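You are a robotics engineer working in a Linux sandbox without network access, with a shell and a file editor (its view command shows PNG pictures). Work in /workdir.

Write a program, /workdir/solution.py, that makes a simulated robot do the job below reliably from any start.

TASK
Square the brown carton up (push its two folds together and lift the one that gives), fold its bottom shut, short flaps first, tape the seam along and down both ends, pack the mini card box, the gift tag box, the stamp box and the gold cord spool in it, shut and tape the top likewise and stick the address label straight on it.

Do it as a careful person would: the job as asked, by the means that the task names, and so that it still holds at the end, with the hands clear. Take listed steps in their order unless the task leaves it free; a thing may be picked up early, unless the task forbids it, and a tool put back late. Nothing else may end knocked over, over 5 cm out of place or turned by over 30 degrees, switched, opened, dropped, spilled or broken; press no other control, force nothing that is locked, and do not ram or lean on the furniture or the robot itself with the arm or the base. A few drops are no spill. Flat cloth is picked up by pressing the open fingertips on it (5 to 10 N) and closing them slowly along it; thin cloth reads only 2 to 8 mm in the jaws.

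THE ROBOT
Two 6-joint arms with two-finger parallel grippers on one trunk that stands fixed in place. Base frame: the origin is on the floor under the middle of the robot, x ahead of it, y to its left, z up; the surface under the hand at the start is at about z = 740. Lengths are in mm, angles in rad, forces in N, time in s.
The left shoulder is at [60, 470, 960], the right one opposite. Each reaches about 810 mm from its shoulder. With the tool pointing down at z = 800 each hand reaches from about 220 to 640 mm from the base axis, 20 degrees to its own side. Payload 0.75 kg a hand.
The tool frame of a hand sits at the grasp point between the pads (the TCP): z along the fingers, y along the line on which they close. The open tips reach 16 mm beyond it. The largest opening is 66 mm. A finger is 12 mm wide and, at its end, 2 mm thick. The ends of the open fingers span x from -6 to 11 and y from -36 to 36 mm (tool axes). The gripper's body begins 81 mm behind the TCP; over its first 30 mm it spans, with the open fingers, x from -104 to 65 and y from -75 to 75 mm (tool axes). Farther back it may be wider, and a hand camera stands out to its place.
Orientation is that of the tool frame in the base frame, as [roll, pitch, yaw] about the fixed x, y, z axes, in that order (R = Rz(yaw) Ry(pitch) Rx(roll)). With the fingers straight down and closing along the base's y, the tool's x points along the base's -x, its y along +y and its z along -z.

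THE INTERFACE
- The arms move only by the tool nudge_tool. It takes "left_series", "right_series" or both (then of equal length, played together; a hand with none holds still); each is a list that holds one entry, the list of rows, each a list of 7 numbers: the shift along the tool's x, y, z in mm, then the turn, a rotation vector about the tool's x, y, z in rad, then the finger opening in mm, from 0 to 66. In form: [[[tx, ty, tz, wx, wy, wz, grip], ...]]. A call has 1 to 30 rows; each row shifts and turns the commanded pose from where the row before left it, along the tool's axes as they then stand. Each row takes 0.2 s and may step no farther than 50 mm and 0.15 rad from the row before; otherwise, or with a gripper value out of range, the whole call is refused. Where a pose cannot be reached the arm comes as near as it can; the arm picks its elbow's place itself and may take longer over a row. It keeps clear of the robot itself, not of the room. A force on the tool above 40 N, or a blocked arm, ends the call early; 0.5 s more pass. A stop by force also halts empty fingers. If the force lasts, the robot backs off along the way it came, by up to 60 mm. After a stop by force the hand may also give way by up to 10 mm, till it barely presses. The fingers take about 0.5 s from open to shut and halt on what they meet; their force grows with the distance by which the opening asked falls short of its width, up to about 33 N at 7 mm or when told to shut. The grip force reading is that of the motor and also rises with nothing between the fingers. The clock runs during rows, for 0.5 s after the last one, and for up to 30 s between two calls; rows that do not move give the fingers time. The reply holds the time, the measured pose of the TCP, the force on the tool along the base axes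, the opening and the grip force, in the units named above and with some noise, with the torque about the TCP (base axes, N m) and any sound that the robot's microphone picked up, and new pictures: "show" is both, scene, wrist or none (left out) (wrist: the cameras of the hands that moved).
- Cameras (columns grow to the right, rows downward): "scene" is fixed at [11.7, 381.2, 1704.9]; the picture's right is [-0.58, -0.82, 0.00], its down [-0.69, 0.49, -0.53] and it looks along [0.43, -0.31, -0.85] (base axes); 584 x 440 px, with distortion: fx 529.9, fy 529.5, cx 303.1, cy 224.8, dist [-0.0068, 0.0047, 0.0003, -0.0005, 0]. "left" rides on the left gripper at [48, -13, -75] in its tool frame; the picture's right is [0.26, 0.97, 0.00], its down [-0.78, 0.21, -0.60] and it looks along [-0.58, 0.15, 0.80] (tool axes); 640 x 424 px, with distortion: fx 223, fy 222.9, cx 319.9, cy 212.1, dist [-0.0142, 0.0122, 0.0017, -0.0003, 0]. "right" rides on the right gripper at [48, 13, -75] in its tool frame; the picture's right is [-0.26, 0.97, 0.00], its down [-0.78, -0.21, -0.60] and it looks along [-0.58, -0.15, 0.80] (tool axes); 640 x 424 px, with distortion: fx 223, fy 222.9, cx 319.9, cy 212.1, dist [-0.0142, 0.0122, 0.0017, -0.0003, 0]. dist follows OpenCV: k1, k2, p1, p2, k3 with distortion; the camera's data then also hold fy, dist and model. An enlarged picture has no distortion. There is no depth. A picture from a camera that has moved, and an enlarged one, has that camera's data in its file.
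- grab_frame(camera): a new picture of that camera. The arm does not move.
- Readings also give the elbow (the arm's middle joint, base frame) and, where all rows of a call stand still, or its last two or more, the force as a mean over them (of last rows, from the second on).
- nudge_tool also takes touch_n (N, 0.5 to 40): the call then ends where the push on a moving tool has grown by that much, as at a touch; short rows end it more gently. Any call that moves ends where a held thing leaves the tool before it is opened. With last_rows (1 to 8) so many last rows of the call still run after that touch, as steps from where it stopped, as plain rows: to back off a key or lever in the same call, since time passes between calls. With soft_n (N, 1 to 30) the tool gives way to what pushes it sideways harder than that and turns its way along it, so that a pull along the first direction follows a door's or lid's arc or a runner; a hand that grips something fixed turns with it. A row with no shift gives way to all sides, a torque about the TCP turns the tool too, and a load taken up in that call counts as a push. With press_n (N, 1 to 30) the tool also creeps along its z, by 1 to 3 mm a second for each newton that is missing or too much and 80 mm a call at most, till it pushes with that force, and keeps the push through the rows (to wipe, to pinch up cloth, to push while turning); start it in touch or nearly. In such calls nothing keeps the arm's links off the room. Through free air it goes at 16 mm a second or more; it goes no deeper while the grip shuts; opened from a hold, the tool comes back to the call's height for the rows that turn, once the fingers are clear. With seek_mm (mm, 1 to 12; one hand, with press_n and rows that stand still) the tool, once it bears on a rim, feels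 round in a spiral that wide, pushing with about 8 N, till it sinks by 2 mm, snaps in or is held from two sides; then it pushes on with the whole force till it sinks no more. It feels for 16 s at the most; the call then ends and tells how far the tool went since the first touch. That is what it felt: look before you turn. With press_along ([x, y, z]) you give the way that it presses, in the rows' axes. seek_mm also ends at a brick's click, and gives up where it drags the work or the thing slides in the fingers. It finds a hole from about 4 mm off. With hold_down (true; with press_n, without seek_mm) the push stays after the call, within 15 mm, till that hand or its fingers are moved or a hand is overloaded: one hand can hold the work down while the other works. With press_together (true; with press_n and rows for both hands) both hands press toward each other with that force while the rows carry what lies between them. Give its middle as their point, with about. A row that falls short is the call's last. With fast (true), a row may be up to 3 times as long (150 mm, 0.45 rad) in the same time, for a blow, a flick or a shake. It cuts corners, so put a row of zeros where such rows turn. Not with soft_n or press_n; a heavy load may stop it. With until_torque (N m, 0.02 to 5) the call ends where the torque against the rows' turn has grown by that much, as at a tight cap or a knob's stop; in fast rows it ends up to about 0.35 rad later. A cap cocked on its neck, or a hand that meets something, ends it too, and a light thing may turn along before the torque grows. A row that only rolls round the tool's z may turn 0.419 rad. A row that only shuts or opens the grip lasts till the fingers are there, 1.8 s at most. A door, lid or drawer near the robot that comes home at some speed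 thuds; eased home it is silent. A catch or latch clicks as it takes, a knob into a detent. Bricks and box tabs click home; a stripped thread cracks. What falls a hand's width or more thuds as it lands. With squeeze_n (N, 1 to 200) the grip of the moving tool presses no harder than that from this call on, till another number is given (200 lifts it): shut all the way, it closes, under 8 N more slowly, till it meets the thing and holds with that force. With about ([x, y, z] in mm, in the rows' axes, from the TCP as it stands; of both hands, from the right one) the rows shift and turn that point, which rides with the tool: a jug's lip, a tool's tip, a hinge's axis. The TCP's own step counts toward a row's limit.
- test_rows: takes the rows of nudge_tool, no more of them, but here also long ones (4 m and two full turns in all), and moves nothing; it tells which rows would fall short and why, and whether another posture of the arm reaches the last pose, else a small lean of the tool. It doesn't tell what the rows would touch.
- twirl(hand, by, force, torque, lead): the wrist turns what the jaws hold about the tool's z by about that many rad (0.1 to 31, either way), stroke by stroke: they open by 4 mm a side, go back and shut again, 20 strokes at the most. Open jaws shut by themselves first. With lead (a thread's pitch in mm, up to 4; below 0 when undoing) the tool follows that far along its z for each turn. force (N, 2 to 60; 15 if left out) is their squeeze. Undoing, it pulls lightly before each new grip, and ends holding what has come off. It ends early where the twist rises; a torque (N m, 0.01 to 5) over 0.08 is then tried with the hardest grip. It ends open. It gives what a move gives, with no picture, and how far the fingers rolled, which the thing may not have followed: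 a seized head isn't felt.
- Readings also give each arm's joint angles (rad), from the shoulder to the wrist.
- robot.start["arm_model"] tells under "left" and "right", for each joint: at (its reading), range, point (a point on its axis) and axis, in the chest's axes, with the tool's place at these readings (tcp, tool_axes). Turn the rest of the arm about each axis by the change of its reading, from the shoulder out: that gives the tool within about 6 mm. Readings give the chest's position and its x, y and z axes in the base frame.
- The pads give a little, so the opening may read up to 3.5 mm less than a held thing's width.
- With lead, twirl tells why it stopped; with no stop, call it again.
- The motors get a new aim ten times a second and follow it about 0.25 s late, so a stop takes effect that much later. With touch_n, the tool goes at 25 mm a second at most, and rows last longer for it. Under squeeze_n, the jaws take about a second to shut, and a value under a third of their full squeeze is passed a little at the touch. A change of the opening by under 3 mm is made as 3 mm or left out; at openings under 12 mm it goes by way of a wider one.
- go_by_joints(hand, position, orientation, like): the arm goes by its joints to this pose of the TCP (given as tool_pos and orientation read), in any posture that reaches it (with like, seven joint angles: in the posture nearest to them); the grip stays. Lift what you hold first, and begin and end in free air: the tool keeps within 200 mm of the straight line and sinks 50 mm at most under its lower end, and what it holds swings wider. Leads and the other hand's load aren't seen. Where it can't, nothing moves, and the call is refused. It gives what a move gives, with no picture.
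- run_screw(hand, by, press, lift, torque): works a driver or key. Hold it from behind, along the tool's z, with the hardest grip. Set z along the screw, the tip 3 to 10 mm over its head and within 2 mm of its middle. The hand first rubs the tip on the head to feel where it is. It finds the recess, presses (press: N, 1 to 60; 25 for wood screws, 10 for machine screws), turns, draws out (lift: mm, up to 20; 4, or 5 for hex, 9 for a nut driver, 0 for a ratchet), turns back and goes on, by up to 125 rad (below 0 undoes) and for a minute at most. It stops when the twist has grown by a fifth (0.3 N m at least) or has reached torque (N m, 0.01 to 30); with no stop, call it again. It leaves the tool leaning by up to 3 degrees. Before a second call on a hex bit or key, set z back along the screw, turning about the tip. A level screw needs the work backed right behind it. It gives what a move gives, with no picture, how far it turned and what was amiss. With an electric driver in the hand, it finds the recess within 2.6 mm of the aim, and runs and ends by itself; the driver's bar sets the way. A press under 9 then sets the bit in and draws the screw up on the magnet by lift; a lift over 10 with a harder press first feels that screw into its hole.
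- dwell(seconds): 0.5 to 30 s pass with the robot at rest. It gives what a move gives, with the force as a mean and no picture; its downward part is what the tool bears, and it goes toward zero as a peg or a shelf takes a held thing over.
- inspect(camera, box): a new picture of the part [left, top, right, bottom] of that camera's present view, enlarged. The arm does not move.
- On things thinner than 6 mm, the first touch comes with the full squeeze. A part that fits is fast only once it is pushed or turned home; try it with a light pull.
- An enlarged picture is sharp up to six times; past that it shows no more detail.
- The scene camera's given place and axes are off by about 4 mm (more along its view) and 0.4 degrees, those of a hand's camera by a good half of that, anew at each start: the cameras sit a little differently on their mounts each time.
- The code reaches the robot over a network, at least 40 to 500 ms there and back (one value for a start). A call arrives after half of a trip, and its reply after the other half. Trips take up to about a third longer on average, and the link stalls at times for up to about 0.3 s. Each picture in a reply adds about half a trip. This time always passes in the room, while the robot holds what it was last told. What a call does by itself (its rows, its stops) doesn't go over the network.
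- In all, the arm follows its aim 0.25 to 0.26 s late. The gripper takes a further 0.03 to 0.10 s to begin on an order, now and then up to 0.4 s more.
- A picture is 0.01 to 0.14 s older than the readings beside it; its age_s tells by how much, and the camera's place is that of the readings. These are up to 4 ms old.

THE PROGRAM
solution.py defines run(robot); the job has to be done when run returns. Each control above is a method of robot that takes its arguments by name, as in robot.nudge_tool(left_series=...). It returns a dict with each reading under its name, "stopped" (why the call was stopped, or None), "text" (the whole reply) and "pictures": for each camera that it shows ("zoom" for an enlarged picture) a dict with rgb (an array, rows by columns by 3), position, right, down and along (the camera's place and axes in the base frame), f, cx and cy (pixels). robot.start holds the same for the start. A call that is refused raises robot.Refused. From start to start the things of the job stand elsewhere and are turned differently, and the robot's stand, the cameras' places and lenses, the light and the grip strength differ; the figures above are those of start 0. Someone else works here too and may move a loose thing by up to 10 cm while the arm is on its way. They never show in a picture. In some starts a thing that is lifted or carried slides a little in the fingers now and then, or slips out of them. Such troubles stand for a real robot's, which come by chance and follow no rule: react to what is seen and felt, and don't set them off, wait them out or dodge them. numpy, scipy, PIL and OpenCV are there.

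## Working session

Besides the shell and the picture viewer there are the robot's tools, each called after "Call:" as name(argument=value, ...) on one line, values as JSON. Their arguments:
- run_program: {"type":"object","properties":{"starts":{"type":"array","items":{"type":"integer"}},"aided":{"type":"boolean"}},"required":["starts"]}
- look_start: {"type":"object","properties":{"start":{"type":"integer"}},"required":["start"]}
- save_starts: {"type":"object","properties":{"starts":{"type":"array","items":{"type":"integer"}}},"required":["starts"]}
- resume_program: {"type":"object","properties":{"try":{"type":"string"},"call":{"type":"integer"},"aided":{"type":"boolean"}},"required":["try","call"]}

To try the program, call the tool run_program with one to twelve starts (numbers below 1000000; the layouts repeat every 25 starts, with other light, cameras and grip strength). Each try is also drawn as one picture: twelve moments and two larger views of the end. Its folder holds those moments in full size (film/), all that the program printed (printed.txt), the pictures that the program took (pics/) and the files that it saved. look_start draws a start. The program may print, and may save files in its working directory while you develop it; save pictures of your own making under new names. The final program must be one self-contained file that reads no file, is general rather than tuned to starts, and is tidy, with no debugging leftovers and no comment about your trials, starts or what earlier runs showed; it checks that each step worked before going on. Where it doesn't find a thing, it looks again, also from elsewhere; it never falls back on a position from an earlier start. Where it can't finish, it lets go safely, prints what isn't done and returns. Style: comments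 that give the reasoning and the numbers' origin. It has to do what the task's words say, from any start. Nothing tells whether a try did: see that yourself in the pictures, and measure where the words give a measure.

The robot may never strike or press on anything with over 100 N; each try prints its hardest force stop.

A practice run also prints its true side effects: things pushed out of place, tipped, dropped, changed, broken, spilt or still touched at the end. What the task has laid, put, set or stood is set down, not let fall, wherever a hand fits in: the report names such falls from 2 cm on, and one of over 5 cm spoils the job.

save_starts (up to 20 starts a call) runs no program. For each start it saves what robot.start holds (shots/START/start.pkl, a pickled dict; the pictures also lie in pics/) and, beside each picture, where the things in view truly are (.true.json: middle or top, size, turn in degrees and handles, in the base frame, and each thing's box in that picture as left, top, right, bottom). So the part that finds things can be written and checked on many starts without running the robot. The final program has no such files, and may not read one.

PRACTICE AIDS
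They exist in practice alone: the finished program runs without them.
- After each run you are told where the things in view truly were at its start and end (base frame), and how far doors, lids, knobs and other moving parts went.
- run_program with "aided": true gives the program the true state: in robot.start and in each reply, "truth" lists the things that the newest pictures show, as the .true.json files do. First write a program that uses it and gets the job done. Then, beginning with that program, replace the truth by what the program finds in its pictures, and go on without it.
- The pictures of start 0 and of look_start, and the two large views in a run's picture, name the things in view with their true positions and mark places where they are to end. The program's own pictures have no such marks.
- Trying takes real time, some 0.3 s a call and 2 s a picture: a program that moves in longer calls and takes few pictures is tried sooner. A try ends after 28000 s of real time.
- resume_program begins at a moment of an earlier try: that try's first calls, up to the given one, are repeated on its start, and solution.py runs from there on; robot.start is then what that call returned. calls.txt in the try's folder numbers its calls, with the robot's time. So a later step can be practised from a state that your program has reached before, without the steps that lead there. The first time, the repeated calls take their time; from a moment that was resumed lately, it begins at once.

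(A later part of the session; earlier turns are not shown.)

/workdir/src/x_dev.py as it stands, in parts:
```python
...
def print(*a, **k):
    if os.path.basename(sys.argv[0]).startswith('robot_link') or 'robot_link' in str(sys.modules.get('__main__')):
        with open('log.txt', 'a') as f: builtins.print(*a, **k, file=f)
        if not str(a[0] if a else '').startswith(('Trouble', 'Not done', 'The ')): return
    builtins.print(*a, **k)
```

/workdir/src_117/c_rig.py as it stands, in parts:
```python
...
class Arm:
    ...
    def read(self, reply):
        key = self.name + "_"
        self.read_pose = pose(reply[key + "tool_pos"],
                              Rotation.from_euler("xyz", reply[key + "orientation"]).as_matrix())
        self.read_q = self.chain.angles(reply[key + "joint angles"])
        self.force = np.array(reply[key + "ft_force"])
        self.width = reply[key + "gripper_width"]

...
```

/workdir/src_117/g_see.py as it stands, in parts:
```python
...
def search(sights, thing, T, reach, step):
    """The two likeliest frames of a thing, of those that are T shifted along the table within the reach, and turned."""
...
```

Call:
run_program(starts=[274,234,313,322,323,324,325,326,327,328], aided=true)

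```text
start 274: the program ran to its end; ended at 1304 s after 735 calls; force stops 0; side effects: none; picture: runs/120_start274/film.png
truly, at the start (base frame, mm): brown carton middle [464.0, 185.0, 742.0], turned -104.0 degrees; mini card box middle [605.0, 472.0, 761.0], turned -76.0 degrees; brown carton inside top [421.0, 196.0, 823.0], turned -104.0 degrees; gift tag box middle [518.0, 448.0, 758.0], turned -81.0 degrees; stamp box middle [422.0, 476.0, 759.0], turned -74.0 degrees; gold cord spool middle [442.0, 383.0, 761.0], turned 102.0 degrees; address label middle [426.0, -382.0, 815.0], turned -79.0 degrees; brown carton back bottom flap middle [336.0, 52.0, 751.0], turned to 0.0 degrees (shut 90.0, open 0.0); brown carton back wall middle [425.0, 30.0, 751.0], turned to 178.0 degrees (shut 90.0, open 0.0); brown carton right wall middle [417.0, 0.0, 745.0], turned to 2.0 degrees (shut 90.0, open 0.0); goods tray middle [517.0, 453.0, 745.0], turned -78.0 degrees; brown carton front bottom flap middle [375.0, 207.0, 742.0], turned to 0.0 degrees (shut 90.0, open 0.0); brown carton right top flap middle [502.0, -21.0, 745.0], turned to -0.0 degrees (shut 90.0, open 0.0); brown carton back top flap middle [513.0, 7.0, 751.0], turned to 0.0 degrees (shut 90.0, open 0.0); brown carton left bottom flap middle [387.0, 235.0, 748.0], turned to 0.0 degrees (shut 90.0, open 0.0); brown carton left wall middle [471.0, 214.0, 748.0], turned to 2.0 degrees (shut 90.0, open 0.0)
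truly, at the end (base frame, mm): brown carton middle [444.0, 76.0, 792.0], turned -36.0 degrees; address label middle [377.0, -26.0, 845.0], turned -127.0 degrees; brown carton left top flap middle [341.0, 52.0, 839.0], turned to 89.9 degrees (shut 90.0, open 0.0); brown carton back top flap middle [376.0, -27.0, 843.0], turned to 90.2 degrees (shut 90.0, open 0.0); brown carton front top flap middle [420.0, 43.0, 843.0], turned to 90.2 degrees (shut 90.0, open 0.0); brown carton right top flap middle [454.0, -35.0, 839.0], turned to 89.9 degrees (shut 90.0, open 0.0); brown carton left wall middle [307.0, 74.0, 792.0], turned to 87.6 degrees (shut 90.0, open 0.0); brown carton back wall middle [352.0, -60.0, 792.0], turned to 92.4 degrees (shut 90.0, open 0.0); brown carton right wall middle [488.0, -58.0, 792.0], turned to 87.6 degrees (shut 90.0, open 0.0); label feeder middle [452.0, -376.0, 777.0], turned -79.0 degrees; red tape gun middle [517.0, -191.0, 769.0], turned -14.0 degrees; brown carton right bottom flap middle [454.0, -35.0, 745.0], turned to 89.7 degrees (shut 90.0, open 0.0)
truly, parts that move: brown carton back bottom flap turns from 90 (shut) to 0 (open) degrees: 0 at the start, -43.3 to 90.4 on the way, 90 at the end; brown carton back wall turns from 90 (shut) to 0 (open) degrees: 178 at the start, 45 to 178 on the way, 92.4 at the end; brown carton right wall turns from 90 (shut) to 0 (open) degrees: 2 at the start, 2 to 135 on the way, 87.6 at the end; brown carton front bottom flap turns from 90 (shut) to 0 (open) degrees: 0 at the start, -47.9 to 90.3 on the way, 90 at the end; brown carton right top flap turns from 90 (shut) to 0 (open) degrees: -0 at the start, -0 to 150.2 on the way, 89.9 at the end; brown carton back top flap turns from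 90 (shut) to 0 (open) degrees: 0 at the start, -49 to 90.3 on the way, 90.2 at the end; brown carton left bottom flap turns from 90 (shut) to 0 (open) degrees: 0 at the start, 0 to 151.2 on the way, 89.7 at the end; brown carton left wall turns from 90 (shut) to 0 (open) degrees: 2 at the start, 2 to 135 on the way, 87.6 at the end
The carton is packed, taped and labelled; the label is 0.5 degrees off the seam.

start 234: the program ran to its end; ended at 1405 s after 761 calls; force stops 0; side effects: none; picture: runs/120_start234/film.png
truly, at the start (base frame, mm): brown carton middle [444.0, 69.0, 742.0], turned -78.0 degrees; mini card box middle [534.0, 369.0, 761.0], turned -85.0 degrees; brown carton inside top [400.0, 60.0, 823.0], turned -78.0 degrees; gift tag box middle [445.0, 358.0, 758.0], turned -90.0 degrees; stamp box middle [354.0, 401.0, 759.0], turned -83.0 degrees; gold cord spool middle [360.0, 306.0, 761.0], turned 93.0 degrees; address label middle [401.0, -443.0, 815.0], turned -98.0 degrees; label feeder middle [427.0, -446.0, 777.0], turned -98.0 degrees; goods tray middle [445.0, 363.0, 745.0], turned -87.0 degrees; red t-shirt middle [638.0, -618.0, 779.0], its own corners (two of the hem, then the upper outer ends) [[624.0, -585.0, 746.0], [610.0, -608.0, 746.0], [655.0, -693.0, 745.0], [571.0, -519.0, 745.0]], the middle of its top edge [669.0, -566.0, 745.0], 20% lying open; shirt basket middle [633.0, -618.0, 765.0], turned -90.0 degrees; brown carton left wall middle [438.0, 99.0, 748.0], turned to 2.0 degrees (shut 90.0, open 0.0); brown carton left bottom flap middle [352.0, 81.0, 748.0], turned to 0.0 degrees (shut 90.0, open 0.0); brown carton left top flap middle [523.0, 117.0, 748.0], turned to 0.0 degrees (shut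 90.0, open 0.0); brown carton front bottom flap middle [354.0, 51.0, 742.0], turned to 0.0 degrees (shut 90.0, open 0.0); brown carton front top flap middle [533.0, 88.0, 742.0], turned to 0.0 degrees (shut 90.0, open 0.0)
truly, at the end (base frame, mm): brown carton middle [472.0, 55.0, 792.0], turned -37.0 degrees; address label middle [400.0, -42.0, 845.0], turned 54.0 degrees; brown carton left top flap middle [370.0, 32.0, 839.0], turned to 89.9 degrees (shut 90.0, open 0.0); brown carton back top flap middle [403.0, -47.0, 843.0], turned to 90.2 degrees (shut 90.0, open 0.0); brown carton front top flap middle [448.0, 23.0, 843.0], turned to 90.2 degrees (shut 90.0, open 0.0); brown carton right top flap middle [481.0, -56.0, 839.0], turned to 89.9 degrees (shut 90.0, open 0.0); brown carton left wall middle [336.0, 55.0, 792.0], turned to 87.6 degrees (shut 90.0, open 0.0); brown carton back wall middle [379.0, -79.0, 792.0], turned to 92.4 degrees (shut 90.0, open 0.0); red tape gun middle [485.0, -265.0, 769.0], turned -5.0 degrees; brown carton right wall middle [515.0, -79.0, 792.0], turned to 87.6 degrees (shut 90.0, open 0.0); brown carton left bottom flap middle [370.0, 32.0, 745.0], turned to 89.7 degrees (shut 90.0, open 0.0); label feeder middle [427.0, -446.0, 777.0], turned -98.0 degrees; goods tray middle [445.0, 363.0, 745.0], turned -87.0 degrees
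truly, parts that move: brown carton left wall turns from 90 (shut) to 0 (open) degrees: 2 at the start, 2 to 135 on the way, 87.6 at the end; brown carton left bottom flap turns from 90 (shut) to 0 (open) degrees: 0 at the start, 0 to 151.8 on the way, 89.7 at the end; brown carton left top flap turns from 90 (shut) to 0 (open) degrees: 0 at the start, 0 to 109.5 on the way, 89.9 at the end; brown carton front bottom flap turns from 90 (shut) to 0 (open) degrees: 0 at the start, -48.6 to 90.3 on the way, 90 at the end; brown carton front top flap turns from 90 (shut) to 0 (open) degrees: 0 at the start, -39.8 to 90.3 on the way, 90.2 at the end; brown carton back bottom flap turns from 90 (shut) to 0 (open) degrees: 0 at the start, -38 to 90.4 on the way, 90 at the end; brown carton back wall turns from 90 (shut) to 0 (open) degrees: 178 at the start, 45 to 178 on the way, 92.4 at the end; brown carton back top flap turns from 90 (shut) to 0 (open) degrees: 0 at the start, -48 to 90.3 on the way, 90.2 at the end
Trouble: a move did not run through.
Trouble: the gold cord spool has moved.
The carton is packed, taped and labelled; the label is 0.7 degrees off the seam.

start 313: the program ran to its end; ended at 1481 s after 721 calls; force stops 0; side effects: none; picture: runs/120_start313/film.png
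truly, at the start (base frame, mm): brown carton middle [424.0, 158.0, 742.0], turned -76.0 degrees; mini card box middle [540.0, 424.0, 761.0], turned -101.0 degrees; brown carton inside top [380.0, 147.0, 823.0], turned -76.0 degrees; gift tag box middle [451.0, 439.0, 758.0], turned -106.0 degrees; stamp box middle [376.0, 504.0, 759.0], turned -99.0 degrees; gold cord spool middle [355.0, 412.0, 761.0], turned 77.0 degrees; address label middle [403.0, -336.0, 815.0], turned -91.0 degrees; brown carton back bottom flap middle [374.0, -19.0, 751.0], turned to 0.0 degrees (shut 90.0, open 0.0); brown carton front bottom flap middle [335.0, 136.0, 742.0], turned to 0.0 degrees (shut 90.0, open 0.0); brown carton left bottom flap middle [331.0, 166.0, 748.0], turned to 0.0 degrees (shut 90.0, open 0.0); brown carton back wall middle [463.0, 3.0, 751.0], turned to 178.0 degrees (shut 90.0, open 0.0); brown carton left wall middle [416.0, 187.0, 748.0], turned to 2.0 degrees (shut 90.0, open 0.0); goods tray middle [452.0, 443.0, 745.0], turned -103.0 degrees; brown carton back top flap middle [551.0, 25.0, 751.0], turned to 0.0 degrees (shut 90.0, open 0.0); brown carton front top flap middle [512.0, 180.0, 742.0], turned to 0.0 degrees (shut 90.0, open 0.0); brown carton left top flap middle [501.0, 209.0, 748.0], turned to 0.0 degrees (shut 90.0, open 0.0)
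truly, at the end (base frame, mm): brown carton middle [473.0, 101.0, 792.0], turned -37.0 degrees; address label middle [400.0, 2.0, 845.0], turned 55.0 degrees; brown carton left top flap middle [370.0, 77.0, 839.0], turned to 89.9 degrees (shut 90.0, open 0.0); brown carton back top flap middle [404.0, -1.0, 843.0], turned to 90.2 degrees (shut 90.0, open 0.0); brown carton front top flap middle [448.0, 68.0, 843.0], turned to 90.2 degrees (shut 90.0, open 0.0); brown carton right top flap middle [483.0, -10.0, 839.0], turned to 90.0 degrees (shut 90.0, open 0.0); brown carton left wall middle [336.0, 100.0, 792.0], turned to 87.6 degrees (shut 90.0, open 0.0); brown carton back wall middle [380.0, -34.0, 792.0], turned to 92.4 degrees (shut 90.0, open 0.0); red tape gun middle [471.0, -180.0, 769.0], turned -8.0 degrees; brown carton right wall middle [516.0, -33.0, 792.0], turned to 87.6 degrees (shut 90.0, open 0.0); label feeder middle [429.0, -337.0, 777.0], turned -91.0 degrees; brown carton left bottom flap middle [370.0, 77.0, 745.0], turned to 89.7 degrees (shut 90.0, open 0.0); brown carton front bottom flap middle [448.0, 68.0, 742.0], turned to 90.0 degrees (shut 90.0, open 0.0); goods tray middle [452.0, 443.0, 745.0], turned -103.0 degrees
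truly, parts that move: brown carton back bottom flap turns from 90 (shut) to 0 (open) degrees: 0 at the start, -39.8 to 90.3 on the way, 90 at the end; brown carton front bottom flap turns from 90 (shut) to 0 (open) degrees: 0 at the start, -48.7 to 90.3 on the way, 90 at the end; brown carton left bottom flap turns from 90 (shut) to 0 (open) degrees: 0 at the start, 0 to 152 on the way, 89.7 at the end; brown carton back wall turns from 90 (shut) to 0 (open) degrees: 178 at the start, 45 to 178 on the way, 92.4 at the end; brown carton left wall turns from 90 (shut) to 0 (open) degrees: 2 at the start, 2 to 135 on the way, 87.6 at the end; brown carton back top flap turns from 90 (shut) to 0 (open) degrees: 0 at the start, -47.9 to 90.3 on the way, 90.2 at the end; brown carton front top flap turns from 90 (shut) to 0 (open) degrees: 0 at the start, -40.9 to 90.3 on the way, 90.2 at the end; brown carton left top flap turns from 90 (shut) to 0 (open) degrees: 0 at the start, 0 to 109.7 on the way, 89.9 at the end
The carton is packed, taped and labelled; the label is 1.3 degrees off the seam.

start 322: the program ran to its end; ended at 1298 s after 734 calls; force stops 0; side effects: none; picture: runs/120_start322/film.png
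truly, at the start (base frame, mm): brown carton middle [499.0, 164.0, 742.0], turned -103.0 degrees; mini card box middle [587.0, 410.0, 761.0], turned -89.0 degrees; brown carton inside top [456.0, 174.0, 823.0], turned -103.0 degrees; gift tag box middle [497.0, 407.0, 758.0], turned -94.0 degrees; stamp box middle [409.0, 456.0, 759.0], turned -87.0 degrees; gold cord spool middle [408.0, 361.0, 761.0], turned 89.0 degrees; address label middle [452.0, -427.0, 815.0], turned -104.0 degrees; brown carton back bottom flap middle [374.0, 29.0, 751.0], turned to 0.0 degrees (shut 90.0, open 0.0); brown carton right bottom flap middle [371.0, -1.0, 745.0], turned to -0.0 degrees (shut 90.0, open 0.0); brown carton back wall middle [463.0, 8.0, 751.0], turned to 178.0 degrees (shut 90.0, open 0.0); brown carton right wall middle [457.0, -21.0, 745.0], turned to 2.0 degrees (shut 90.0, open 0.0); goods tray middle [497.0, 412.0, 745.0], turned -91.0 degrees; brown carton front bottom flap middle [410.0, 185.0, 742.0], turned to 0.0 degrees (shut 90.0, open 0.0); brown carton left bottom flap middle [421.0, 213.0, 748.0], turned to 0.0 degrees (shut 90.0, open 0.0); brown carton right top flap middle [542.0, -41.0, 745.0], turned to -0.0 degrees (shut 90.0, open 0.0); brown carton back top flap middle [552.0, -12.0, 751.0], turned to 0.0 degrees (shut 90.0, open 0.0)
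truly, at the end (base frame, mm): brown carton middle [468.0, 50.0, 792.0], turned -36.0 degrees; address label middle [397.0, -48.0, 845.0], turned 53.0 degrees; brown carton left top flap middle [365.0, 26.0, 839.0], turned to 89.9 degrees (shut 90.0, open 0.0); brown carton back top flap middle [400.0, -52.0, 843.0], turned to 90.2 degrees (shut 90.0, open 0.0); brown carton front top flap middle [443.0, 18.0, 843.0], turned to 90.2 degrees (shut 90.0, open 0.0); brown carton right top flap middle [478.0, -61.0, 839.0], turned to 89.9 degrees (shut 90.0, open 0.0); brown carton back wall middle [376.0, -85.0, 792.0], turned to 92.4 degrees (shut 90.0, open 0.0); brown carton left wall middle [332.0, 49.0, 792.0], turned to 87.6 degrees (shut 90.0, open 0.0); brown carton right wall middle [512.0, -84.0, 792.0], turned to 87.6 degrees (shut 90.0, open 0.0); red tape gun middle [512.0, -248.0, 769.0], turned -12.0 degrees; label feeder middle [477.0, -433.0, 777.0], turned -104.0 degrees; goods tray middle [497.0, 412.0, 745.0], turned -91.0 degrees
truly, parts that move: brown carton back bottom flap turns from 90 (shut) to 0 (open) degrees: 0 at the start, -43.6 to 90.4 on the way, 90 at the end; brown carton right bottom flap turns from 90 (shut) to 0 (open) degrees: -0 at the start, -0.1 to 155.1 on the way, 89.7 at the end; brown carton back wall turns from 90 (shut) to 0 (open) degrees: 178 at the start, 45 to 178 on the way, 92.4 at the end; brown carton right wall turns from 90 (shut) to 0 (open) degrees: 2 at the start, 2 to 135 on the way, 87.6 at the end; brown carton front bottom flap turns from 90 (shut) to 0 (open) degrees: 0 at the start, -48.6 to 90.3 on the way, 90 at the end; brown carton left bottom flap turns from 90 (shut) to 0 (open) degrees: 0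 at the start, 0 to 151.9 on the way, 89.7 at the end; brown carton right top flap turns from 90 (shut) to 0 (open) degrees: -0 at the start, -0 to 150.5 on the way, 89.9 at the end; brown carton back top flap turns from 90 (shut) to 0 (open) degrees: 0 at the start, -48.2 to 90.3 on the way, 90.2 at the end
The carton is packed, taped and labelled; the label is 0.6 degrees off the seam.

start 323: the program ran to its end; ended at 1537 s after 753 calls; force stops 0; side effects: none; picture: runs/120_start323/film.png
truly, at the start (base frame, mm): brown carton middle [478.0, 129.0, 742.0], turned -94.0 degrees; mini card box middle [588.0, 386.0, 761.0], turned -96.0 degrees; brown carton inside top [433.0, 133.0, 823.0], turned -94.0 degrees; gift tag box middle [498.0, 393.0, 758.0], turned -101.0 degrees; stamp box middle [417.0, 452.0, 759.0], turned -94.0 degrees; gold cord spool middle [405.0, 358.0, 761.0], turned 82.0 degrees; address label middle [421.0, -430.0, 815.0], turned -71.0 degrees; label feeder middle [446.0, -422.0, 777.0], turned -71.0 degrees; red t-shirt middle [688.0, -568.0, 779.0], its own corners (two of the hem, then the upper outer ends) [[674.0, -535.0, 746.0], [660.0, -558.0, 746.0], [705.0, -644.0, 745.0], [621.0, -469.0, 745.0]], the middle of its top edge [718.0, -517.0, 745.0], 20% lying open; shirt basket middle [683.0, -568.0, 765.0], turned -90.0 degrees; brown carton left bottom flap middle [393.0, 166.0, 748.0], turned to 0.0 degrees (shut 90.0, open 0.0); brown carton front bottom flap middle [386.0, 136.0, 742.0], turned to 0.0 degrees (shut 90.0, open 0.0); brown carton left wall middle [480.0, 159.0, 748.0], turned to 2.0 degrees (shut 90.0, open 0.0); goods tray middle [499.0, 398.0, 745.0], turned -98.0 degrees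; red tape gun middle [492.0, -220.0, 769.0], turned -10.0 degrees; brown carton left top flap middle [567.0, 153.0, 748.0], turned to 0.0 degrees (shut 90.0, open 0.0)
truly, at the end (base frame, mm): brown carton middle [474.0, 70.0, 792.0], turned -37.0 degrees; address label middle [407.0, -31.0, 845.0], turned -128.0 degrees; brown carton left top flap middle [372.0, 46.0, 839.0], turned to 89.9 degrees (shut 90.0, open 0.0); brown carton back top flap middle [406.0, -33.0, 843.0], turned to 90.2 degrees (shut 90.0, open 0.0); brown carton front top flap middle [450.0, 37.0, 843.0], turned to 90.2 degrees (shut 90.0, open 0.0); brown carton right top flap middle [484.0, -42.0, 839.0], turned to 90.1 degrees (shut 90.0, open 0.0); brown carton back wall middle [382.0, -65.0, 792.0], turned to 92.4 degrees (shut 90.0, open 0.0); brown carton left wall middle [338.0, 69.0, 792.0], turned to 87.6 degrees (shut 90.0, open 0.0); red tape gun middle [494.0, -230.0, 769.0], turned -10.0 degrees; brown carton right wall middle [518.0, -65.0, 792.0], turned to 87.6 degrees (shut 90.0, open 0.0); brown carton left bottom flap middle [372.0, 46.0, 745.0], turned to 89.7 degrees (shut 90.0, open 0.0); label feeder middle [446.0, -422.0, 777.0], turned -71.0 degrees; goods tray middle [499.0, 398.0, 745.0], turned -98.0 degrees
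truly, parts that move: brown carton left bottom flap turns from 90 (shut) to 0 (open) degrees: 0 at the start, 0 to 151.4 on the way, 89.7 at the end; brown carton front bottom flap turns from 90 (shut) to 0 (open) degrees: 0 at the start, -48.7 to 90.3 on the way, 90 at the end; brown carton left wall turns from 90 (shut) to 0 (open) degrees: 2 at the start, 2 to 135 on the way, 87.6 at the end; brown carton left top flap turns from 90 (shut) to 0 (open) degrees: 0 at the start, 0 to 109.6 on the way, 89.9 at the end; brown carton back bottom flap turns from 90 (shut) to 0 (open) degrees: 0 at the start, -44 to 90.4 on the way, 90 at the end; brown carton back wall turns from 90 (shut) to 0 (open) degrees: 178 at the start, 45 to 178 on the way, 92.4 at the end; brown carton front top flap turns from 90 (shut) to 0 (open) degrees: 0 at the start, -40.4 to 90.3 on the way, 90.2 at the end; brown carton back top flap turns from 90 (shut) to 0 (open) degrees: 0 at the start, -48.2 to 90.3 on the way, 90.2 at the end
Trouble: the gold cord spool is not in the hand.
The carton is packed, taped and labelled; the label is 0.8 degrees off the seam.

start 324: the program ran to its end; ended at 1512 s after 756 calls; force stops 0; side effects: none; picture: runs/120_start324/film.png
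truly, at the start (base frame, mm): brown carton middle [464.0, 185.0, 742.0], turned -104.0 degrees; mini card box middle [605.0, 472.0, 761.0], turned -76.0 degrees; brown carton inside top [421.0, 196.0, 823.0], turned -104.0 degrees; gift tag box middle [518.0, 448.0, 758.0], turned -81.0 degrees; stamp box middle [422.0, 476.0, 759.0], turned -74.0 degrees; gold cord spool middle [442.0, 383.0, 761.0], turned 102.0 degrees; address label middle [426.0, -382.0, 815.0], turned -79.0 degrees; brown carton back bottom flap middle [336.0, 52.0, 751.0], turned to 0.0 degrees (shut 90.0, open 0.0); brown carton right bottom flap middle [333.0, 22.0, 745.0], turned to -0.0 degrees (shut 90.0, open 0.0); brown carton back wall middle [425.0, 30.0, 751.0], turned to 178.0 degrees (shut 90.0, open 0.0); brown carton right wall middle [417.0, 0.0, 745.0], turned to 2.0 degrees (shut 90.0, open 0.0); brown carton front bottom flap middle [375.0, 207.0, 742.0], turned to 0.0 degrees (shut 90.0, open 0.0); brown carton left bottom flap middle [387.0, 235.0, 748.0], turned to 0.0 degrees (shut 90.0, open 0.0); brown carton back top flap middle [513.0, 7.0, 751.0], turned to 0.0 degrees (shut 90.0, open 0.0); brown carton right top flap middle [502.0, -21.0, 745.0], turned to -0.0 degrees (shut 90.0, open 0.0); brown carton left wall middle [471.0, 214.0, 748.0], turned to 2.0 degrees (shut 90.0, open 0.0)
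truly, at the end (base frame, mm): brown carton middle [445.0, 76.0, 792.0], turned -36.0 degrees; address label middle [379.0, -27.0, 845.0], turned -127.0 degrees; brown carton left top flap middle [343.0, 51.0, 839.0], turned to 90.0 degrees (shut 90.0, open 0.0); brown carton back top flap middle [378.0, -27.0, 843.0], turned to 90.2 degrees (shut 90.0, open 0.0); brown carton front top flap middle [421.0, 43.0, 843.0], turned to 90.2 degrees (shut 90.0, open 0.0); brown carton right top flap middle [456.0, -35.0, 839.0], turned to 90.1 degrees (shut 90.0, open 0.0); brown carton back wall middle [354.0, -60.0, 792.0], turned to 92.3 degrees (shut 90.0, open 0.0); brown carton left wall middle [309.0, 73.0, 792.0], turned to 87.7 degrees (shut 90.0, open 0.0); brown carton right wall middle [490.0, -58.0, 792.0], turned to 87.7 degrees (shut 90.0, open 0.0); red tape gun middle [509.0, -190.0, 769.0], turned -12.0 degrees; label feeder middle [452.0, -376.0, 777.0], turned -79.0 degrees; brown carton right bottom flap middle [456.0, -35.0, 746.0], turned to 90.2 degrees (shut 90.0, open 0.0)
truly, parts that move: brown carton back bottom flap turns from 90 (shut) to 0 (open) degrees: 0 at the start, -39 to 90.4 on the way, 90 at the end; brown carton right bottom flap turns from 90 (shut) to 0 (open) degrees: -0 at the start, -1 to 156.5 on the way, 90.2 at the end; brown carton back wall turns from 90 (shut) to 0 (open) degrees: 178 at the start, 45 to 178 on the way, 92.3 at the end; brown carton right wall turns from 90 (shut) to 0 (open) degrees: 2 at the start, 2 to 135 on the way, 87.7 at the end; brown carton front bottom flap turns from 90 (shut) to 0 (open) degrees: 0 at the start, -48.6 to 90.4 on the way, 90 at the end; brown carton left bottom flap turns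 from 90 (shut) to 0 (open) degrees: 0 at the start, 0 to 151.5 on the way, 89.7 at the end; brown carton back top flap turns from 90 (shut) to 0 (open) degrees: 0 at the start, -48.4 to 90.3 on the way, 90.2 at the end; brown carton right top flap turns from 90 (shut) to 0 (open) degrees: -0 at the start, -0 to 150.4 on the way, 90.1 at the end
The carton is packed, taped and labelled; the label is 0.2 degrees off the seam.

start 325: the program ran to its end; ended at 1376 s after 742 calls; force stops 0; side effects: none; picture: runs/120_start325/film.png
truly, at the start (base frame, mm): brown carton middle [409.0, 135.0, 742.0], turned -105.0 degrees; mini card box middle [572.0, 436.0, 761.0], turned -72.0 degrees; brown carton inside top [365.0, 146.0, 823.0], turned -105.0 degrees; gift tag box middle [487.0, 406.0, 758.0], turned -77.0 degrees; stamp box middle [389.0, 427.0, 759.0], turned -70.0 degrees; gold cord spool middle [416.0, 336.0, 761.0], turned 106.0 degrees; address label middle [396.0, -424.0, 815.0], turned -85.0 degrees; brown carton back bottom flap middle [280.0, 3.0, 751.0], turned to 0.0 degrees (shut 90.0, open 0.0); brown carton back wall middle [368.0, -20.0, 751.0], turned to 178.0 degrees (shut 90.0, open 0.0); brown carton front bottom flap middle [320.0, 158.0, 742.0], turned to 0.0 degrees (shut 90.0, open 0.0); brown carton left bottom flap middle [331.0, 186.0, 748.0], turned to 0.0 degrees (shut 90.0, open 0.0); brown carton back top flap middle [457.0, -43.0, 751.0], turned to 0.0 degrees (shut 90.0, open 0.0); brown carton left wall middle [416.0, 164.0, 748.0], turned to 2.0 degrees (shut 90.0, open 0.0); brown carton front top flap middle [497.0, 112.0, 742.0], turned to 0.0 degrees (shut 90.0, open 0.0); brown carton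 left top flap middle [501.0, 142.0, 748.0], turned to 0.0 degrees (shut 90.0, open 0.0); goods tray middle [486.0, 411.0, 745.0], turned -74.0 degrees
truly, at the end (base frame, mm): brown carton middle [474.0, 63.0, 792.0], turned -37.0 degrees; address label middle [406.0, -38.0, 845.0], turned -127.0 degrees; brown carton left top flap middle [371.0, 39.0, 839.0], turned to 89.9 degrees (shut 90.0, open 0.0); brown carton back top flap middle [405.0, -39.0, 843.0], turned to 90.2 degrees (shut 90.0, open 0.0); brown carton front top flap middle [449.0, 30.0, 843.0], turned to 90.2 degrees (shut 90.0, open 0.0); brown carton left wall middle [338.0, 62.0, 792.0], turned to 87.7 degrees (shut 90.0, open 0.0); brown carton right top flap middle [483.0, -48.0, 837.0], turned to 93.1 degrees (shut 90.0, open 0.0); brown carton back wall middle [381.0, -72.0, 792.0], turned to 92.3 degrees (shut 90.0, open 0.0); red tape gun middle [485.0, -228.0, 769.0], turned -15.0 degrees; brown carton right wall middle [517.0, -71.0, 792.0], turned to 87.7 degrees (shut 90.0, open 0.0); brown carton left bottom flap middle [371.0, 39.0, 745.0], turned to 89.7 degrees (shut 90.0, open 0.0); label feeder middle [422.0, -422.0, 777.0], turned -85.0 degrees; goods tray middle [486.0, 411.0, 745.0], turned -73.0 degrees
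truly, parts that move: brown carton back bottom flap turns from 90 (shut) to 0 (open) degrees: 0 at the start, -38.6 to 90.4 on the way, 90 at the end; brown carton back wall turns from 90 (shut) to 0 (open) degrees: 178 at the start, 45.6 to 178 on the way, 92.3 at the end; brown carton front bottom flap turns from 90 (shut) to 0 (open) degrees: 0 at the start, -48.8 to 90.4 on the way, 90 at the end; brown carton left bottom flap turns from 90 (shut) to 0 (open) degrees: 0 at the start, 0 to 151.5 on the way, 89.7 at the end; brown carton back top flap turns from 90 (shut) to 0 (open) degrees: 0 at the start, -48.4 to 90.4 on the way, 90.2 at the end; brown carton left wall turns from 90 (shut) to 0 (open) degrees: 2 at the start, 2 to 134.4 on the way, 87.7 at the end; brown carton front top flap turns from 90 (shut) to 0 (open) degrees: 0 at the start, -47.6 to 90.4 on the way, 90.2 at the end; brown carton left top flap turns from 90 (shut) to 0 (open) degrees: 0 at the start, 0 to 109.7 on the way, 89.9 at the end
The carton is packed, taped and labelled; the label is 0.4 degrees off the seam.

start 326: the program ran to its end; ended at 1386 s after 777 calls; force stops 0; side effects: none; picture: runs/120_start326/film.png
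truly, at the start (base frame, mm): brown carton middle [378.0, 127.0, 742.0], turned -97.0 degrees; mini card box middle [526.0, 371.0, 761.0], turned -96.0 degrees; brown carton inside top [334.0, 132.0, 823.0], turned -97.0 degrees; gift tag box middle [436.0, 378.0, 758.0], turned -101.0 degrees; stamp box middle [355.0, 438.0, 759.0], turned -94.0 degrees; gold cord spool middle [342.0, 344.0, 761.0], turned 82.0 degrees; address label middle [331.0, -429.0, 815.0], turned -70.0 degrees; brown carton back wall middle [358.0, -32.0, 751.0], turned to 178.0 degrees (shut 90.0, open 0.0); brown carton back bottom flap middle [267.0, -20.0, 751.0], turned to 0.0 degrees (shut 90.0, open 0.0); brown carton back top flap middle [448.0, -44.0, 751.0], turned to 0.0 degrees (shut 90.0, open 0.0); goods tray middle [437.0, 383.0, 745.0], turned -98.0 degrees; brown carton front bottom flap middle [287.0, 138.0, 742.0], turned to 0.0 degrees (shut 90.0, open 0.0); brown carton left wall middle [382.0, 157.0, 748.0], turned to 2.0 degrees (shut 90.0, open 0.0); brown carton left bottom flap middle [295.0, 168.0, 748.0], turned to 0.0 degrees (shut 90.0, open 0.0); brown carton front top flap middle [469.0, 115.0, 742.0], turned to 0.0 degrees (shut 90.0, open 0.0); brown carton left top flap middle [469.0, 145.0, 748.0], turned to 0.0 degrees (shut 90.0, open 0.0)
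truly, at the end (base frame, mm): brown carton middle [470.0, 76.0, 792.0], turned -37.0 degrees; address label middle [400.0, -25.0, 845.0], turned -128.0 degrees; brown carton left top flap middle [367.0, 53.0, 839.0], turned to 89.9 degrees (shut 90.0, open 0.0); brown carton back top flap middle [401.0, -26.0, 843.0], turned to 90.2 degrees (shut 90.0, open 0.0); brown carton front top flap middle [445.0, 44.0, 843.0], turned to 90.2 degrees (shut 90.0, open 0.0); brown carton left wall middle [334.0, 76.0, 792.0], turned to 87.6 degrees (shut 90.0, open 0.0); brown carton right top flap middle [479.0, -35.0, 837.0], turned to 92.6 degrees (shut 90.0, open 0.0); brown carton back wall middle [376.0, -58.0, 792.0], turned to 92.4 degrees (shut 90.0, open 0.0); red tape gun middle [435.0, -228.0, 769.0], turned -2.0 degrees; brown carton right wall middle [512.0, -59.0, 792.0], turned to 87.6 degrees (shut 90.0, open 0.0); brown carton left bottom flap middle [367.0, 53.0, 745.0], turned to 89.7 degrees (shut 90.0, open 0.0); label feeder middle [355.0, -420.0, 777.0], turned -70.0 degrees; goods tray middle [437.0, 383.0, 745.0], turned -98.0 degrees
truly, parts that move: brown carton back wall turns from 90 (shut) to 0 (open) degrees: 178 at the start, 45 to 178 on the way, 92.4 at the end; brown carton back bottom flap turns from 90 (shut) to 0 (open) degrees: 0 at the start, -39.5 to 90.4 on the way, 90 at the end; brown carton back top flap turns from 90 (shut) to 0 (open) degrees: 0 at the start, -48.1 to 90.4 on the way, 90.2 at the end; brown carton front bottom flap turns from 90 (shut) to 0 (open) degrees: 0 at the start, -49.7 to 90.3 on the way, 90 at the end; brown carton left wall turns from 90 (shut) to 0 (open) degrees: 2 at the start, 2 to 135 on the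 way, 87.6 at the end; brown carton left bottom flap turns from 90 (shut) to 0 (open) degrees: 0 at the start, 0 to 151.6 on the way, 89.7 at the end; brown carton front top flap turns from 90 (shut) to 0 (open) degrees: 0 at the start, -42.6 to 90.4 on the way, 90.2 at the end; brown carton left top flap turns from 90 (shut) to 0 (open) degrees: 0 at the start, 0 to 109.7 on the way, 89.9 at the end
Trouble: the gift tag box is not in the hand.
Trouble: a move did not run through.
The carton is packed, taped and labelled; the label is 0.5 degrees off the seam.

start 327: the program ran to its end; ended at 1356 s after 720 calls; force stops 0; side effects: none; picture: runs/120_start327/film.png
truly, at the start (base frame, mm): brown carton middle [469.0, -43.0, 742.0], turned -76.0 degrees; mini card box middle [532.0, 256.0, 761.0], turned -88.0 degrees; brown carton inside top [426.0, -54.0, 823.0], turned -76.0 degrees; gift tag box middle [442.0, 252.0, 758.0], turned -93.0 degrees; stamp box middle [354.0, 300.0, 759.0], turned -86.0 degrees; gold cord spool middle [354.0, 205.0, 761.0], turned 90.0 degrees; address label middle [381.0, -545.0, 815.0], turned -81.0 degrees; brown carton back bottom flap middle [420.0, -221.0, 751.0], turned to 0.0 degrees (shut 90.0, open 0.0); brown carton front bottom flap middle [381.0, -66.0, 742.0], turned to 0.0 degrees (shut 90.0, open 0.0); brown carton left bottom flap middle [377.0, -36.0, 748.0], turned to 0.0 degrees (shut 90.0, open 0.0); brown carton back wall middle [509.0, -198.0, 751.0], turned to 178.0 degrees (shut 90.0, open 0.0); goods tray middle [442.0, 257.0, 745.0], turned -90.0 degrees; brown carton left wall middle [462.0, -14.0, 748.0], turned to 2.0 degrees (shut 90.0, open 0.0); brown carton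 back top flap middle [597.0, -176.0, 751.0], turned to 0.0 degrees (shut 90.0, open 0.0); red tape gun middle [451.0, -383.0, 769.0], turned 4.0 degrees; brown carton front top flap middle [558.0, -21.0, 742.0], turned to 0.0 degrees (shut 90.0, open 0.0)
truly, at the end (base frame, mm): brown carton middle [467.0, 41.0, 792.0], turned -35.0 degrees; address label middle [400.0, -62.0, 845.0], turned -126.0 degrees; brown carton left top flap middle [365.0, 15.0, 839.0], turned to 89.9 degrees (shut 90.0, open 0.0); brown carton back top flap middle [401.0, -63.0, 843.0], turned to 90.2 degrees (shut 90.0, open 0.0); brown carton front top flap middle [443.0, 8.0, 843.0], turned to 90.2 degrees (shut 90.0, open 0.0); brown carton left wall middle [331.0, 37.0, 792.0], turned to 87.7 degrees (shut 90.0, open 0.0); brown carton back wall middle [377.0, -96.0, 792.0], turned to 92.3 degrees (shut 90.0, open 0.0); brown carton right top flap middle [479.0, -70.0, 837.0], turned to 93.2 degrees (shut 90.0, open 0.0); brown carton right wall middle [513.0, -92.0, 792.0], turned to 87.7 degrees (shut 90.0, open 0.0); goods tray middle [442.0, 257.0, 745.0], turned -90.0 degrees; brown carton left bottom flap middle [365.0, 15.0, 745.0], turned to 89.7 degrees (shut 90.0, open 0.0); red tape gun middle [461.0, -387.0, 769.0], turned 3.0 degrees; label feeder middle [407.0, -541.0, 777.0], turned -81.0 degrees
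truly, parts that move: brown carton back bottom flap turns from 90 (shut) to 0 (open) degrees: 0 at the start, -39.6 to 90.4 on the way, 90 at the end; brown carton front bottom flap turns from 90 (shut) to 0 (open) degrees: 0 at the start, -49 to 90.4 on the way, 90 at the end; brown carton left bottom flap turns from 90 (shut) to 0 (open) degrees: 0 at the start, 0 to 151.6 on the way, 89.7 at the end; brown carton back wall turns from 90 (shut) to 0 (open) degrees: 178 at the start, 45 to 178 on the way, 92.3 at the end; brown carton left wall turns from 90 (shut) to 0 (open) degrees: 2 at the start, 2 to 135 on the way, 87.7 at the end; brown carton back top flap turns from 90 (shut) to 0 (open) degrees: 0 at the start, -48.2 to 90.4 on the way, 90.2 at the end; brown carton front top flap turns from 90 (shut) to 0 (open) degrees: 0 at the start, -41.3 to 90.4 on the way, 90.2 at the end; brown carton left top flap turns from 90 (shut) to 0 (open) degrees: 0 at the start, 0 to 109.8 on the way, 89.9 at the end
The carton is packed, taped and labelled; the label is 0.1 degrees off the seam.

start 328: the program ran to its end; ended at 1478 s after 755 calls; force stops 0; side effects: none; picture: runs/120_start328/film.png
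truly, at the start (base frame, mm): mini card box middle [605.0, 332.0, 761.0], turned -96.0 degrees; brown carton inside top [449.0, 83.0, 823.0], turned -98.0 degrees; gift tag box middle [515.0, 339.0, 758.0], turned -101.0 degrees; stamp box middle [435.0, 399.0, 759.0], turned -94.0 degrees; gold cord spool middle [421.0, 305.0, 761.0], turned 82.0 degrees; address label middle [456.0, -461.0, 815.0], turned -95.0 degrees; brown carton back bottom flap middle [381.0, -69.0, 751.0], turned to 0.0 degrees (shut 90.0, open 0.0); brown carton back wall middle [471.0, -81.0, 751.0], turned to 178.0 degrees (shut 90.0, open 0.0); brown carton front bottom flap middle [403.0, 90.0, 742.0], turned to 0.0 degrees (shut 90.0, open 0.0); brown carton left bottom flap middle [411.0, 119.0, 748.0], turned to 0.0 degrees (shut 90.0, open 0.0); brown carton left wall middle [498.0, 107.0, 748.0], turned to 2.0 degrees (shut 90.0, open 0.0); brown carton back top flap middle [562.0, -94.0, 751.0], turned to 0.0 degrees (shut 90.0, open 0.0); brown carton front top flap middle [584.0, 64.0, 742.0], turned to 0.0 degrees (shut 90.0, open 0.0); red tape gun middle [516.0, -288.0, 769.0], turned 11.0 degrees; brown carton left top flap middle [584.0, 95.0, 748.0], turned to 0.0 degrees (shut 90.0, open 0.0)
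truly, at the end (base frame, mm): brown carton middle [469.0, 53.0, 792.0], turned -36.0 degrees; address label middle [398.0, -43.0, 845.0], turned 54.0 degrees; brown carton left top flap middle [367.0, 28.0, 839.0], turned to 89.9 degrees (shut 90.0, open 0.0); brown carton back top flap middle [402.0, -50.0, 843.0], turned to 90.2 degrees (shut 90.0, open 0.0); brown carton front top flap middle [445.0, 20.0, 843.0], turned to 90.2 degrees (shut 90.0, open 0.0); brown carton left wall middle [333.0, 51.0, 792.0], turned to 87.6 degrees (shut 90.0, open 0.0); brown carton right top flap middle [480.0, -58.0, 837.0], turned to 93.5 degrees (shut 90.0, open 0.0); brown carton back wall middle [378.0, -83.0, 792.0], turned to 92.4 degrees (shut 90.0, open 0.0); brown carton right wall middle [514.0, -81.0, 792.0], turned to 87.6 degrees (shut 90.0, open 0.0); red tape gun middle [526.0, -295.0, 769.0], turned 9.0 degrees; goods tray middle [516.0, 344.0, 745.0], turned -98.0 degrees; label feeder middle [482.0, -463.0, 777.0], turned -95.0 degrees
truly, parts that move: brown carton back bottom flap turns from 90 (shut) to 0 (open) degrees: 0 at the start, -43.9 to 90.4 on the way, 90 at the end; brown carton back wall turns from 90 (shut) to 0 (open) degrees: 178 at the start, 48.2 to 178 on the way, 92.4 at the end; brown carton front bottom flap turns from 90 (shut) to 0 (open) degrees: 0 at the start, -48.9 to 90.3 on the way, 90 at the end; brown carton left bottom flap turns from 90 (shut) to 0 (open) degrees: 0 at the start, 0 to 151.4 on the way, 89.7 at the end; brown carton left wall turns from 90 (shut) to 0 (open) degrees: 2 at the start, 2 to 131.8 on the way, 87.6 at the end; brown carton back top flap turns from 90 (shut) to 0 (open) degrees: 0 at the start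, -48.1 to 90.4 on the way, 90.2 at the end; brown carton front top flap turns from 90 (shut) to 0 (open) degrees: 0 at the start, -38.4 to 90.4 on the way, 90.2 at the end; brown carton left top flap turns from 90 (shut) to 0 (open) degrees: 0 at the start, 0 to 109.8 on the way, 89.9 at the end
Trouble: a finger has run against the gift tag box.
The carton is packed, taped and labelled; the label is 0.4 degrees off the seam.
```

```bash
cd /workdir; for s in 234 323 326 328; do echo "--- $s"; grep -n "located.*\(gift\|gold\|stamp\|mini\)\|Trouble\|^   \['\|stopped in" runs/120_start$s/log.txt | grep -v "ended early" | cut -c1-130 | tail -n +2 | grep -B2 -A2 Trouble; done; cat > tp.py <<'EOF'
import glob, re, sys
for f in sorted(glob.glob('runs/%s*/log.txt' % sys.argv[1])):
    out = f[5:8] + '_' + f[14:17]
    for seg in open(f).read().split('seal \n')[1:]:
        A = re.findall(r'lay \((.*?)\) \[(.*?)\]', seg)
        if len(A) < 3: continue
        ev = ''.join('|' if 'lay (' in l else ''.join(w[0] for w in re.findall('rip|snap', l)) if 'heard' in l else '' for l in seg.split('\n'))
        t = re.search(r'tails(.*)', seg)
        out += '  %s %-32s %s' % (A[2][1].split()[0], ev, ' '.join(t.group(1).split()[2::3]) if t else '')
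    print(out)
EOF
python3 tp.py 120
```

```text
--- 234
213:located [424] gift [447 359] 90 e[2 1 -1]
218:   [call 434] heard: thud | stopped in row 5 (left hand): the held thing left the tool; the commanded pose is now the measured
220:Trouble: a move did not run through.
221:   ['pack', 'travel', 'ran']
231:located [453] gift [481 304] 94 e[3 -1 0]
239:located [479] stamp [357 401] 97 e[3 0 -1]
247:located [502] gold [362 306] 94 e[2 0 0]
250:Trouble: the gold cord spool has moved.
251:   ['pack', 'unmoved']
260:located [518] gold [387 357] 94 e[1 -2 0]
--- 323
224:located [457] stamp [413 448] 87 e[-4 -4 0]
232:located [483] gold [400 354] 82 e[-5 -4 0]
237:Trouble: the gold cord spool is not in the hand.
238:   ['pack', 'grasp', 'feel']
248:located [508] gold [478 409] 82 e[-5 -3 -1]
--- 326
204:located [396] mini [524 370] 84 e[-2 -1 -1]
212:located [421] gift [435 377] 79 e[-1 -1 -1]
217:Trouble: the gift tag box is not in the hand.
218:   ['pack', 'grasp', 'feel']
228:located [449] gift [500 359] -101 e[-1 -1 -2]
233:   [call 459] stopped in row 4 (left hand): the held thing left the tool; the commanded pose is now the measured one
235:Trouble: a move did not run through.
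236:   ['pack', 'move', 'ran']
245:located [474] gift [500 350] -105 e[-1 0 -1]
--- 328
208:located [402] mini [604 333] 84 e[-1 1 -2]
216:located [432] gift [514 340] 79 e[-1 1 -2]
221:Trouble: a finger has run against the gift tag box.
222:   ['pack', 'grasp']
232:located [457] gift [577 332] 78 e[-1 0 -1]
120_234  80. |r|r||r|rr||rr|rr||r|r|s         62 54  78. |r|r||r|rr||r|rr|r||r|s          90 90
120_274  79. r||r||r|rr||rr|rrr||r||s         58 38  77. |rsr|sr|r||rr||rr|rr||r|r|s      90 90
120_313  90. r||r||r|rr||r|rr|r|r|r|s         90 38  88. r||r||r|rr||r|rr|r|||rrs         90 90
120_322  89. r||r||r|rr||rr|rr|r||r|s         62 38  87. r||r||r|rr||rr|rr|r|||rs         90 82
120_323  85. r||r|r||rr||r|rr||r||rs          58 54  84. r||r||r|rr||r|rrr||r||rs         90 90
120_324  90. r|r|r||r|rr||rr|rr||r|r|rs       58 54  90. r||r||r|rr||r|rr|r|||rs          90 90
120_325  88. r||r||r|rr||rr|rr||r|r|s         58 34  86. r||r||r|rr||rr|rr||r|r|s         90 90
120_326  83. |r|r||r|rr||rr|rr||r|r|s         58 54  82. |r|r||r|rr||r|rr||r||rs          90 90
120_327  88. r||r||r|rr||rr|rr|r|||rrs        54 54  87. r||r||r|rr||rr|rr|r|||rrs        90 90
120_328  85. r||r||r|rr||rr|rrr||r||rs        58 58  83. r||r||r|rr||r|rr||r||rs          90 74
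```

```bash
cd /workdir; ls runs/120_start328/pics/*.png | sort -V | sed -n 4,14p | tr '\n' ' '
```

```text
runs/120_start328/pics/003_scene.png runs/120_start328/pics/007_zoom.png runs/120_start328/pics/008_zoom.png runs/120_start328/pics/009_zoom.png runs/120_start328/pics/012_zoom.png runs/120_start328/pics/014_zoom.png runs/120_start328/pics/018_zoom.png runs/120_start328/pics/019_zoom.png runs/120_start328/pics/020_zoom.png runs/120_start328/pics/024_zoom.png runs/120_start328/pics/025_zoom.png # NOTES (keep up to date; survives context compaction)
```

```bash
cd /workdir; cat > /tmp/q.py <<'EOF'
import glob, re, sys
from collections import defaultdict
D = defaultdict(list); E = defaultdict(int)
for f in sorted(glob.glob('runs/1[12]*/log.txt')):
    if int(f[5:8]) < 114: continue
    for k, seg in enumerate(open(f).read().split('seal \n')[1:]):
        A = re.findall(r'lay \((.*?)\) \[(.*?)\]', seg)
        if len(A) < 12: continue
        ev = ''.join('|' if 'lay (' in l else ''.join(w[0] for w in re.findall('rip|snap', l)) if 'heard' in l else '' for l in seg.split('\n'))
        ev = '|'.join(ev.split('|')[9:])
        t = re.search(r'tails.*far \S+ (\d+) near \S+ (\d+)', seg)
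        n0 = int(re.findall(r'roller \[(\d+)\]', seg)[-1])
        if t and k == 0: D[ev].append('%s(%s)' % (t.group(2), A[11][1].split()[0][1:-1]))
        E[ev] += 1
for k in sorted(E): print('%-10s' % k, E[k], *D[k])
EOF
python3 /tmp/q.py
```

```text
r|r|r|s    4 34(103) 38(103) 38(105) 38(106)
r|r||s     1
r||r|s     11 38(104) 34(105) 34(104) 34(104) 38(104) 38(105)
r||r|srs   1
r|||rrrs   1
r|||rrs    9 58(104) 58(104) 54(104)
r|||rs     28 58(106) 54(102) 58(104) 58(101) 54(102) 58(104) 58(104) 58(104) 58(107) 58(103)
|r|r|rs    1 54(106)
|r|r|s     11 62(95) 58(98) 54(98) 54(98) 58(97) 54(94) 34(106) 54(96)
|r|r|srs   2
|r||rs     6 58(98) 54(102) 58(100)
|r||s      3 58(92) 38(93)
|sr||s     1
||rsr|s    1
|||s       4
```

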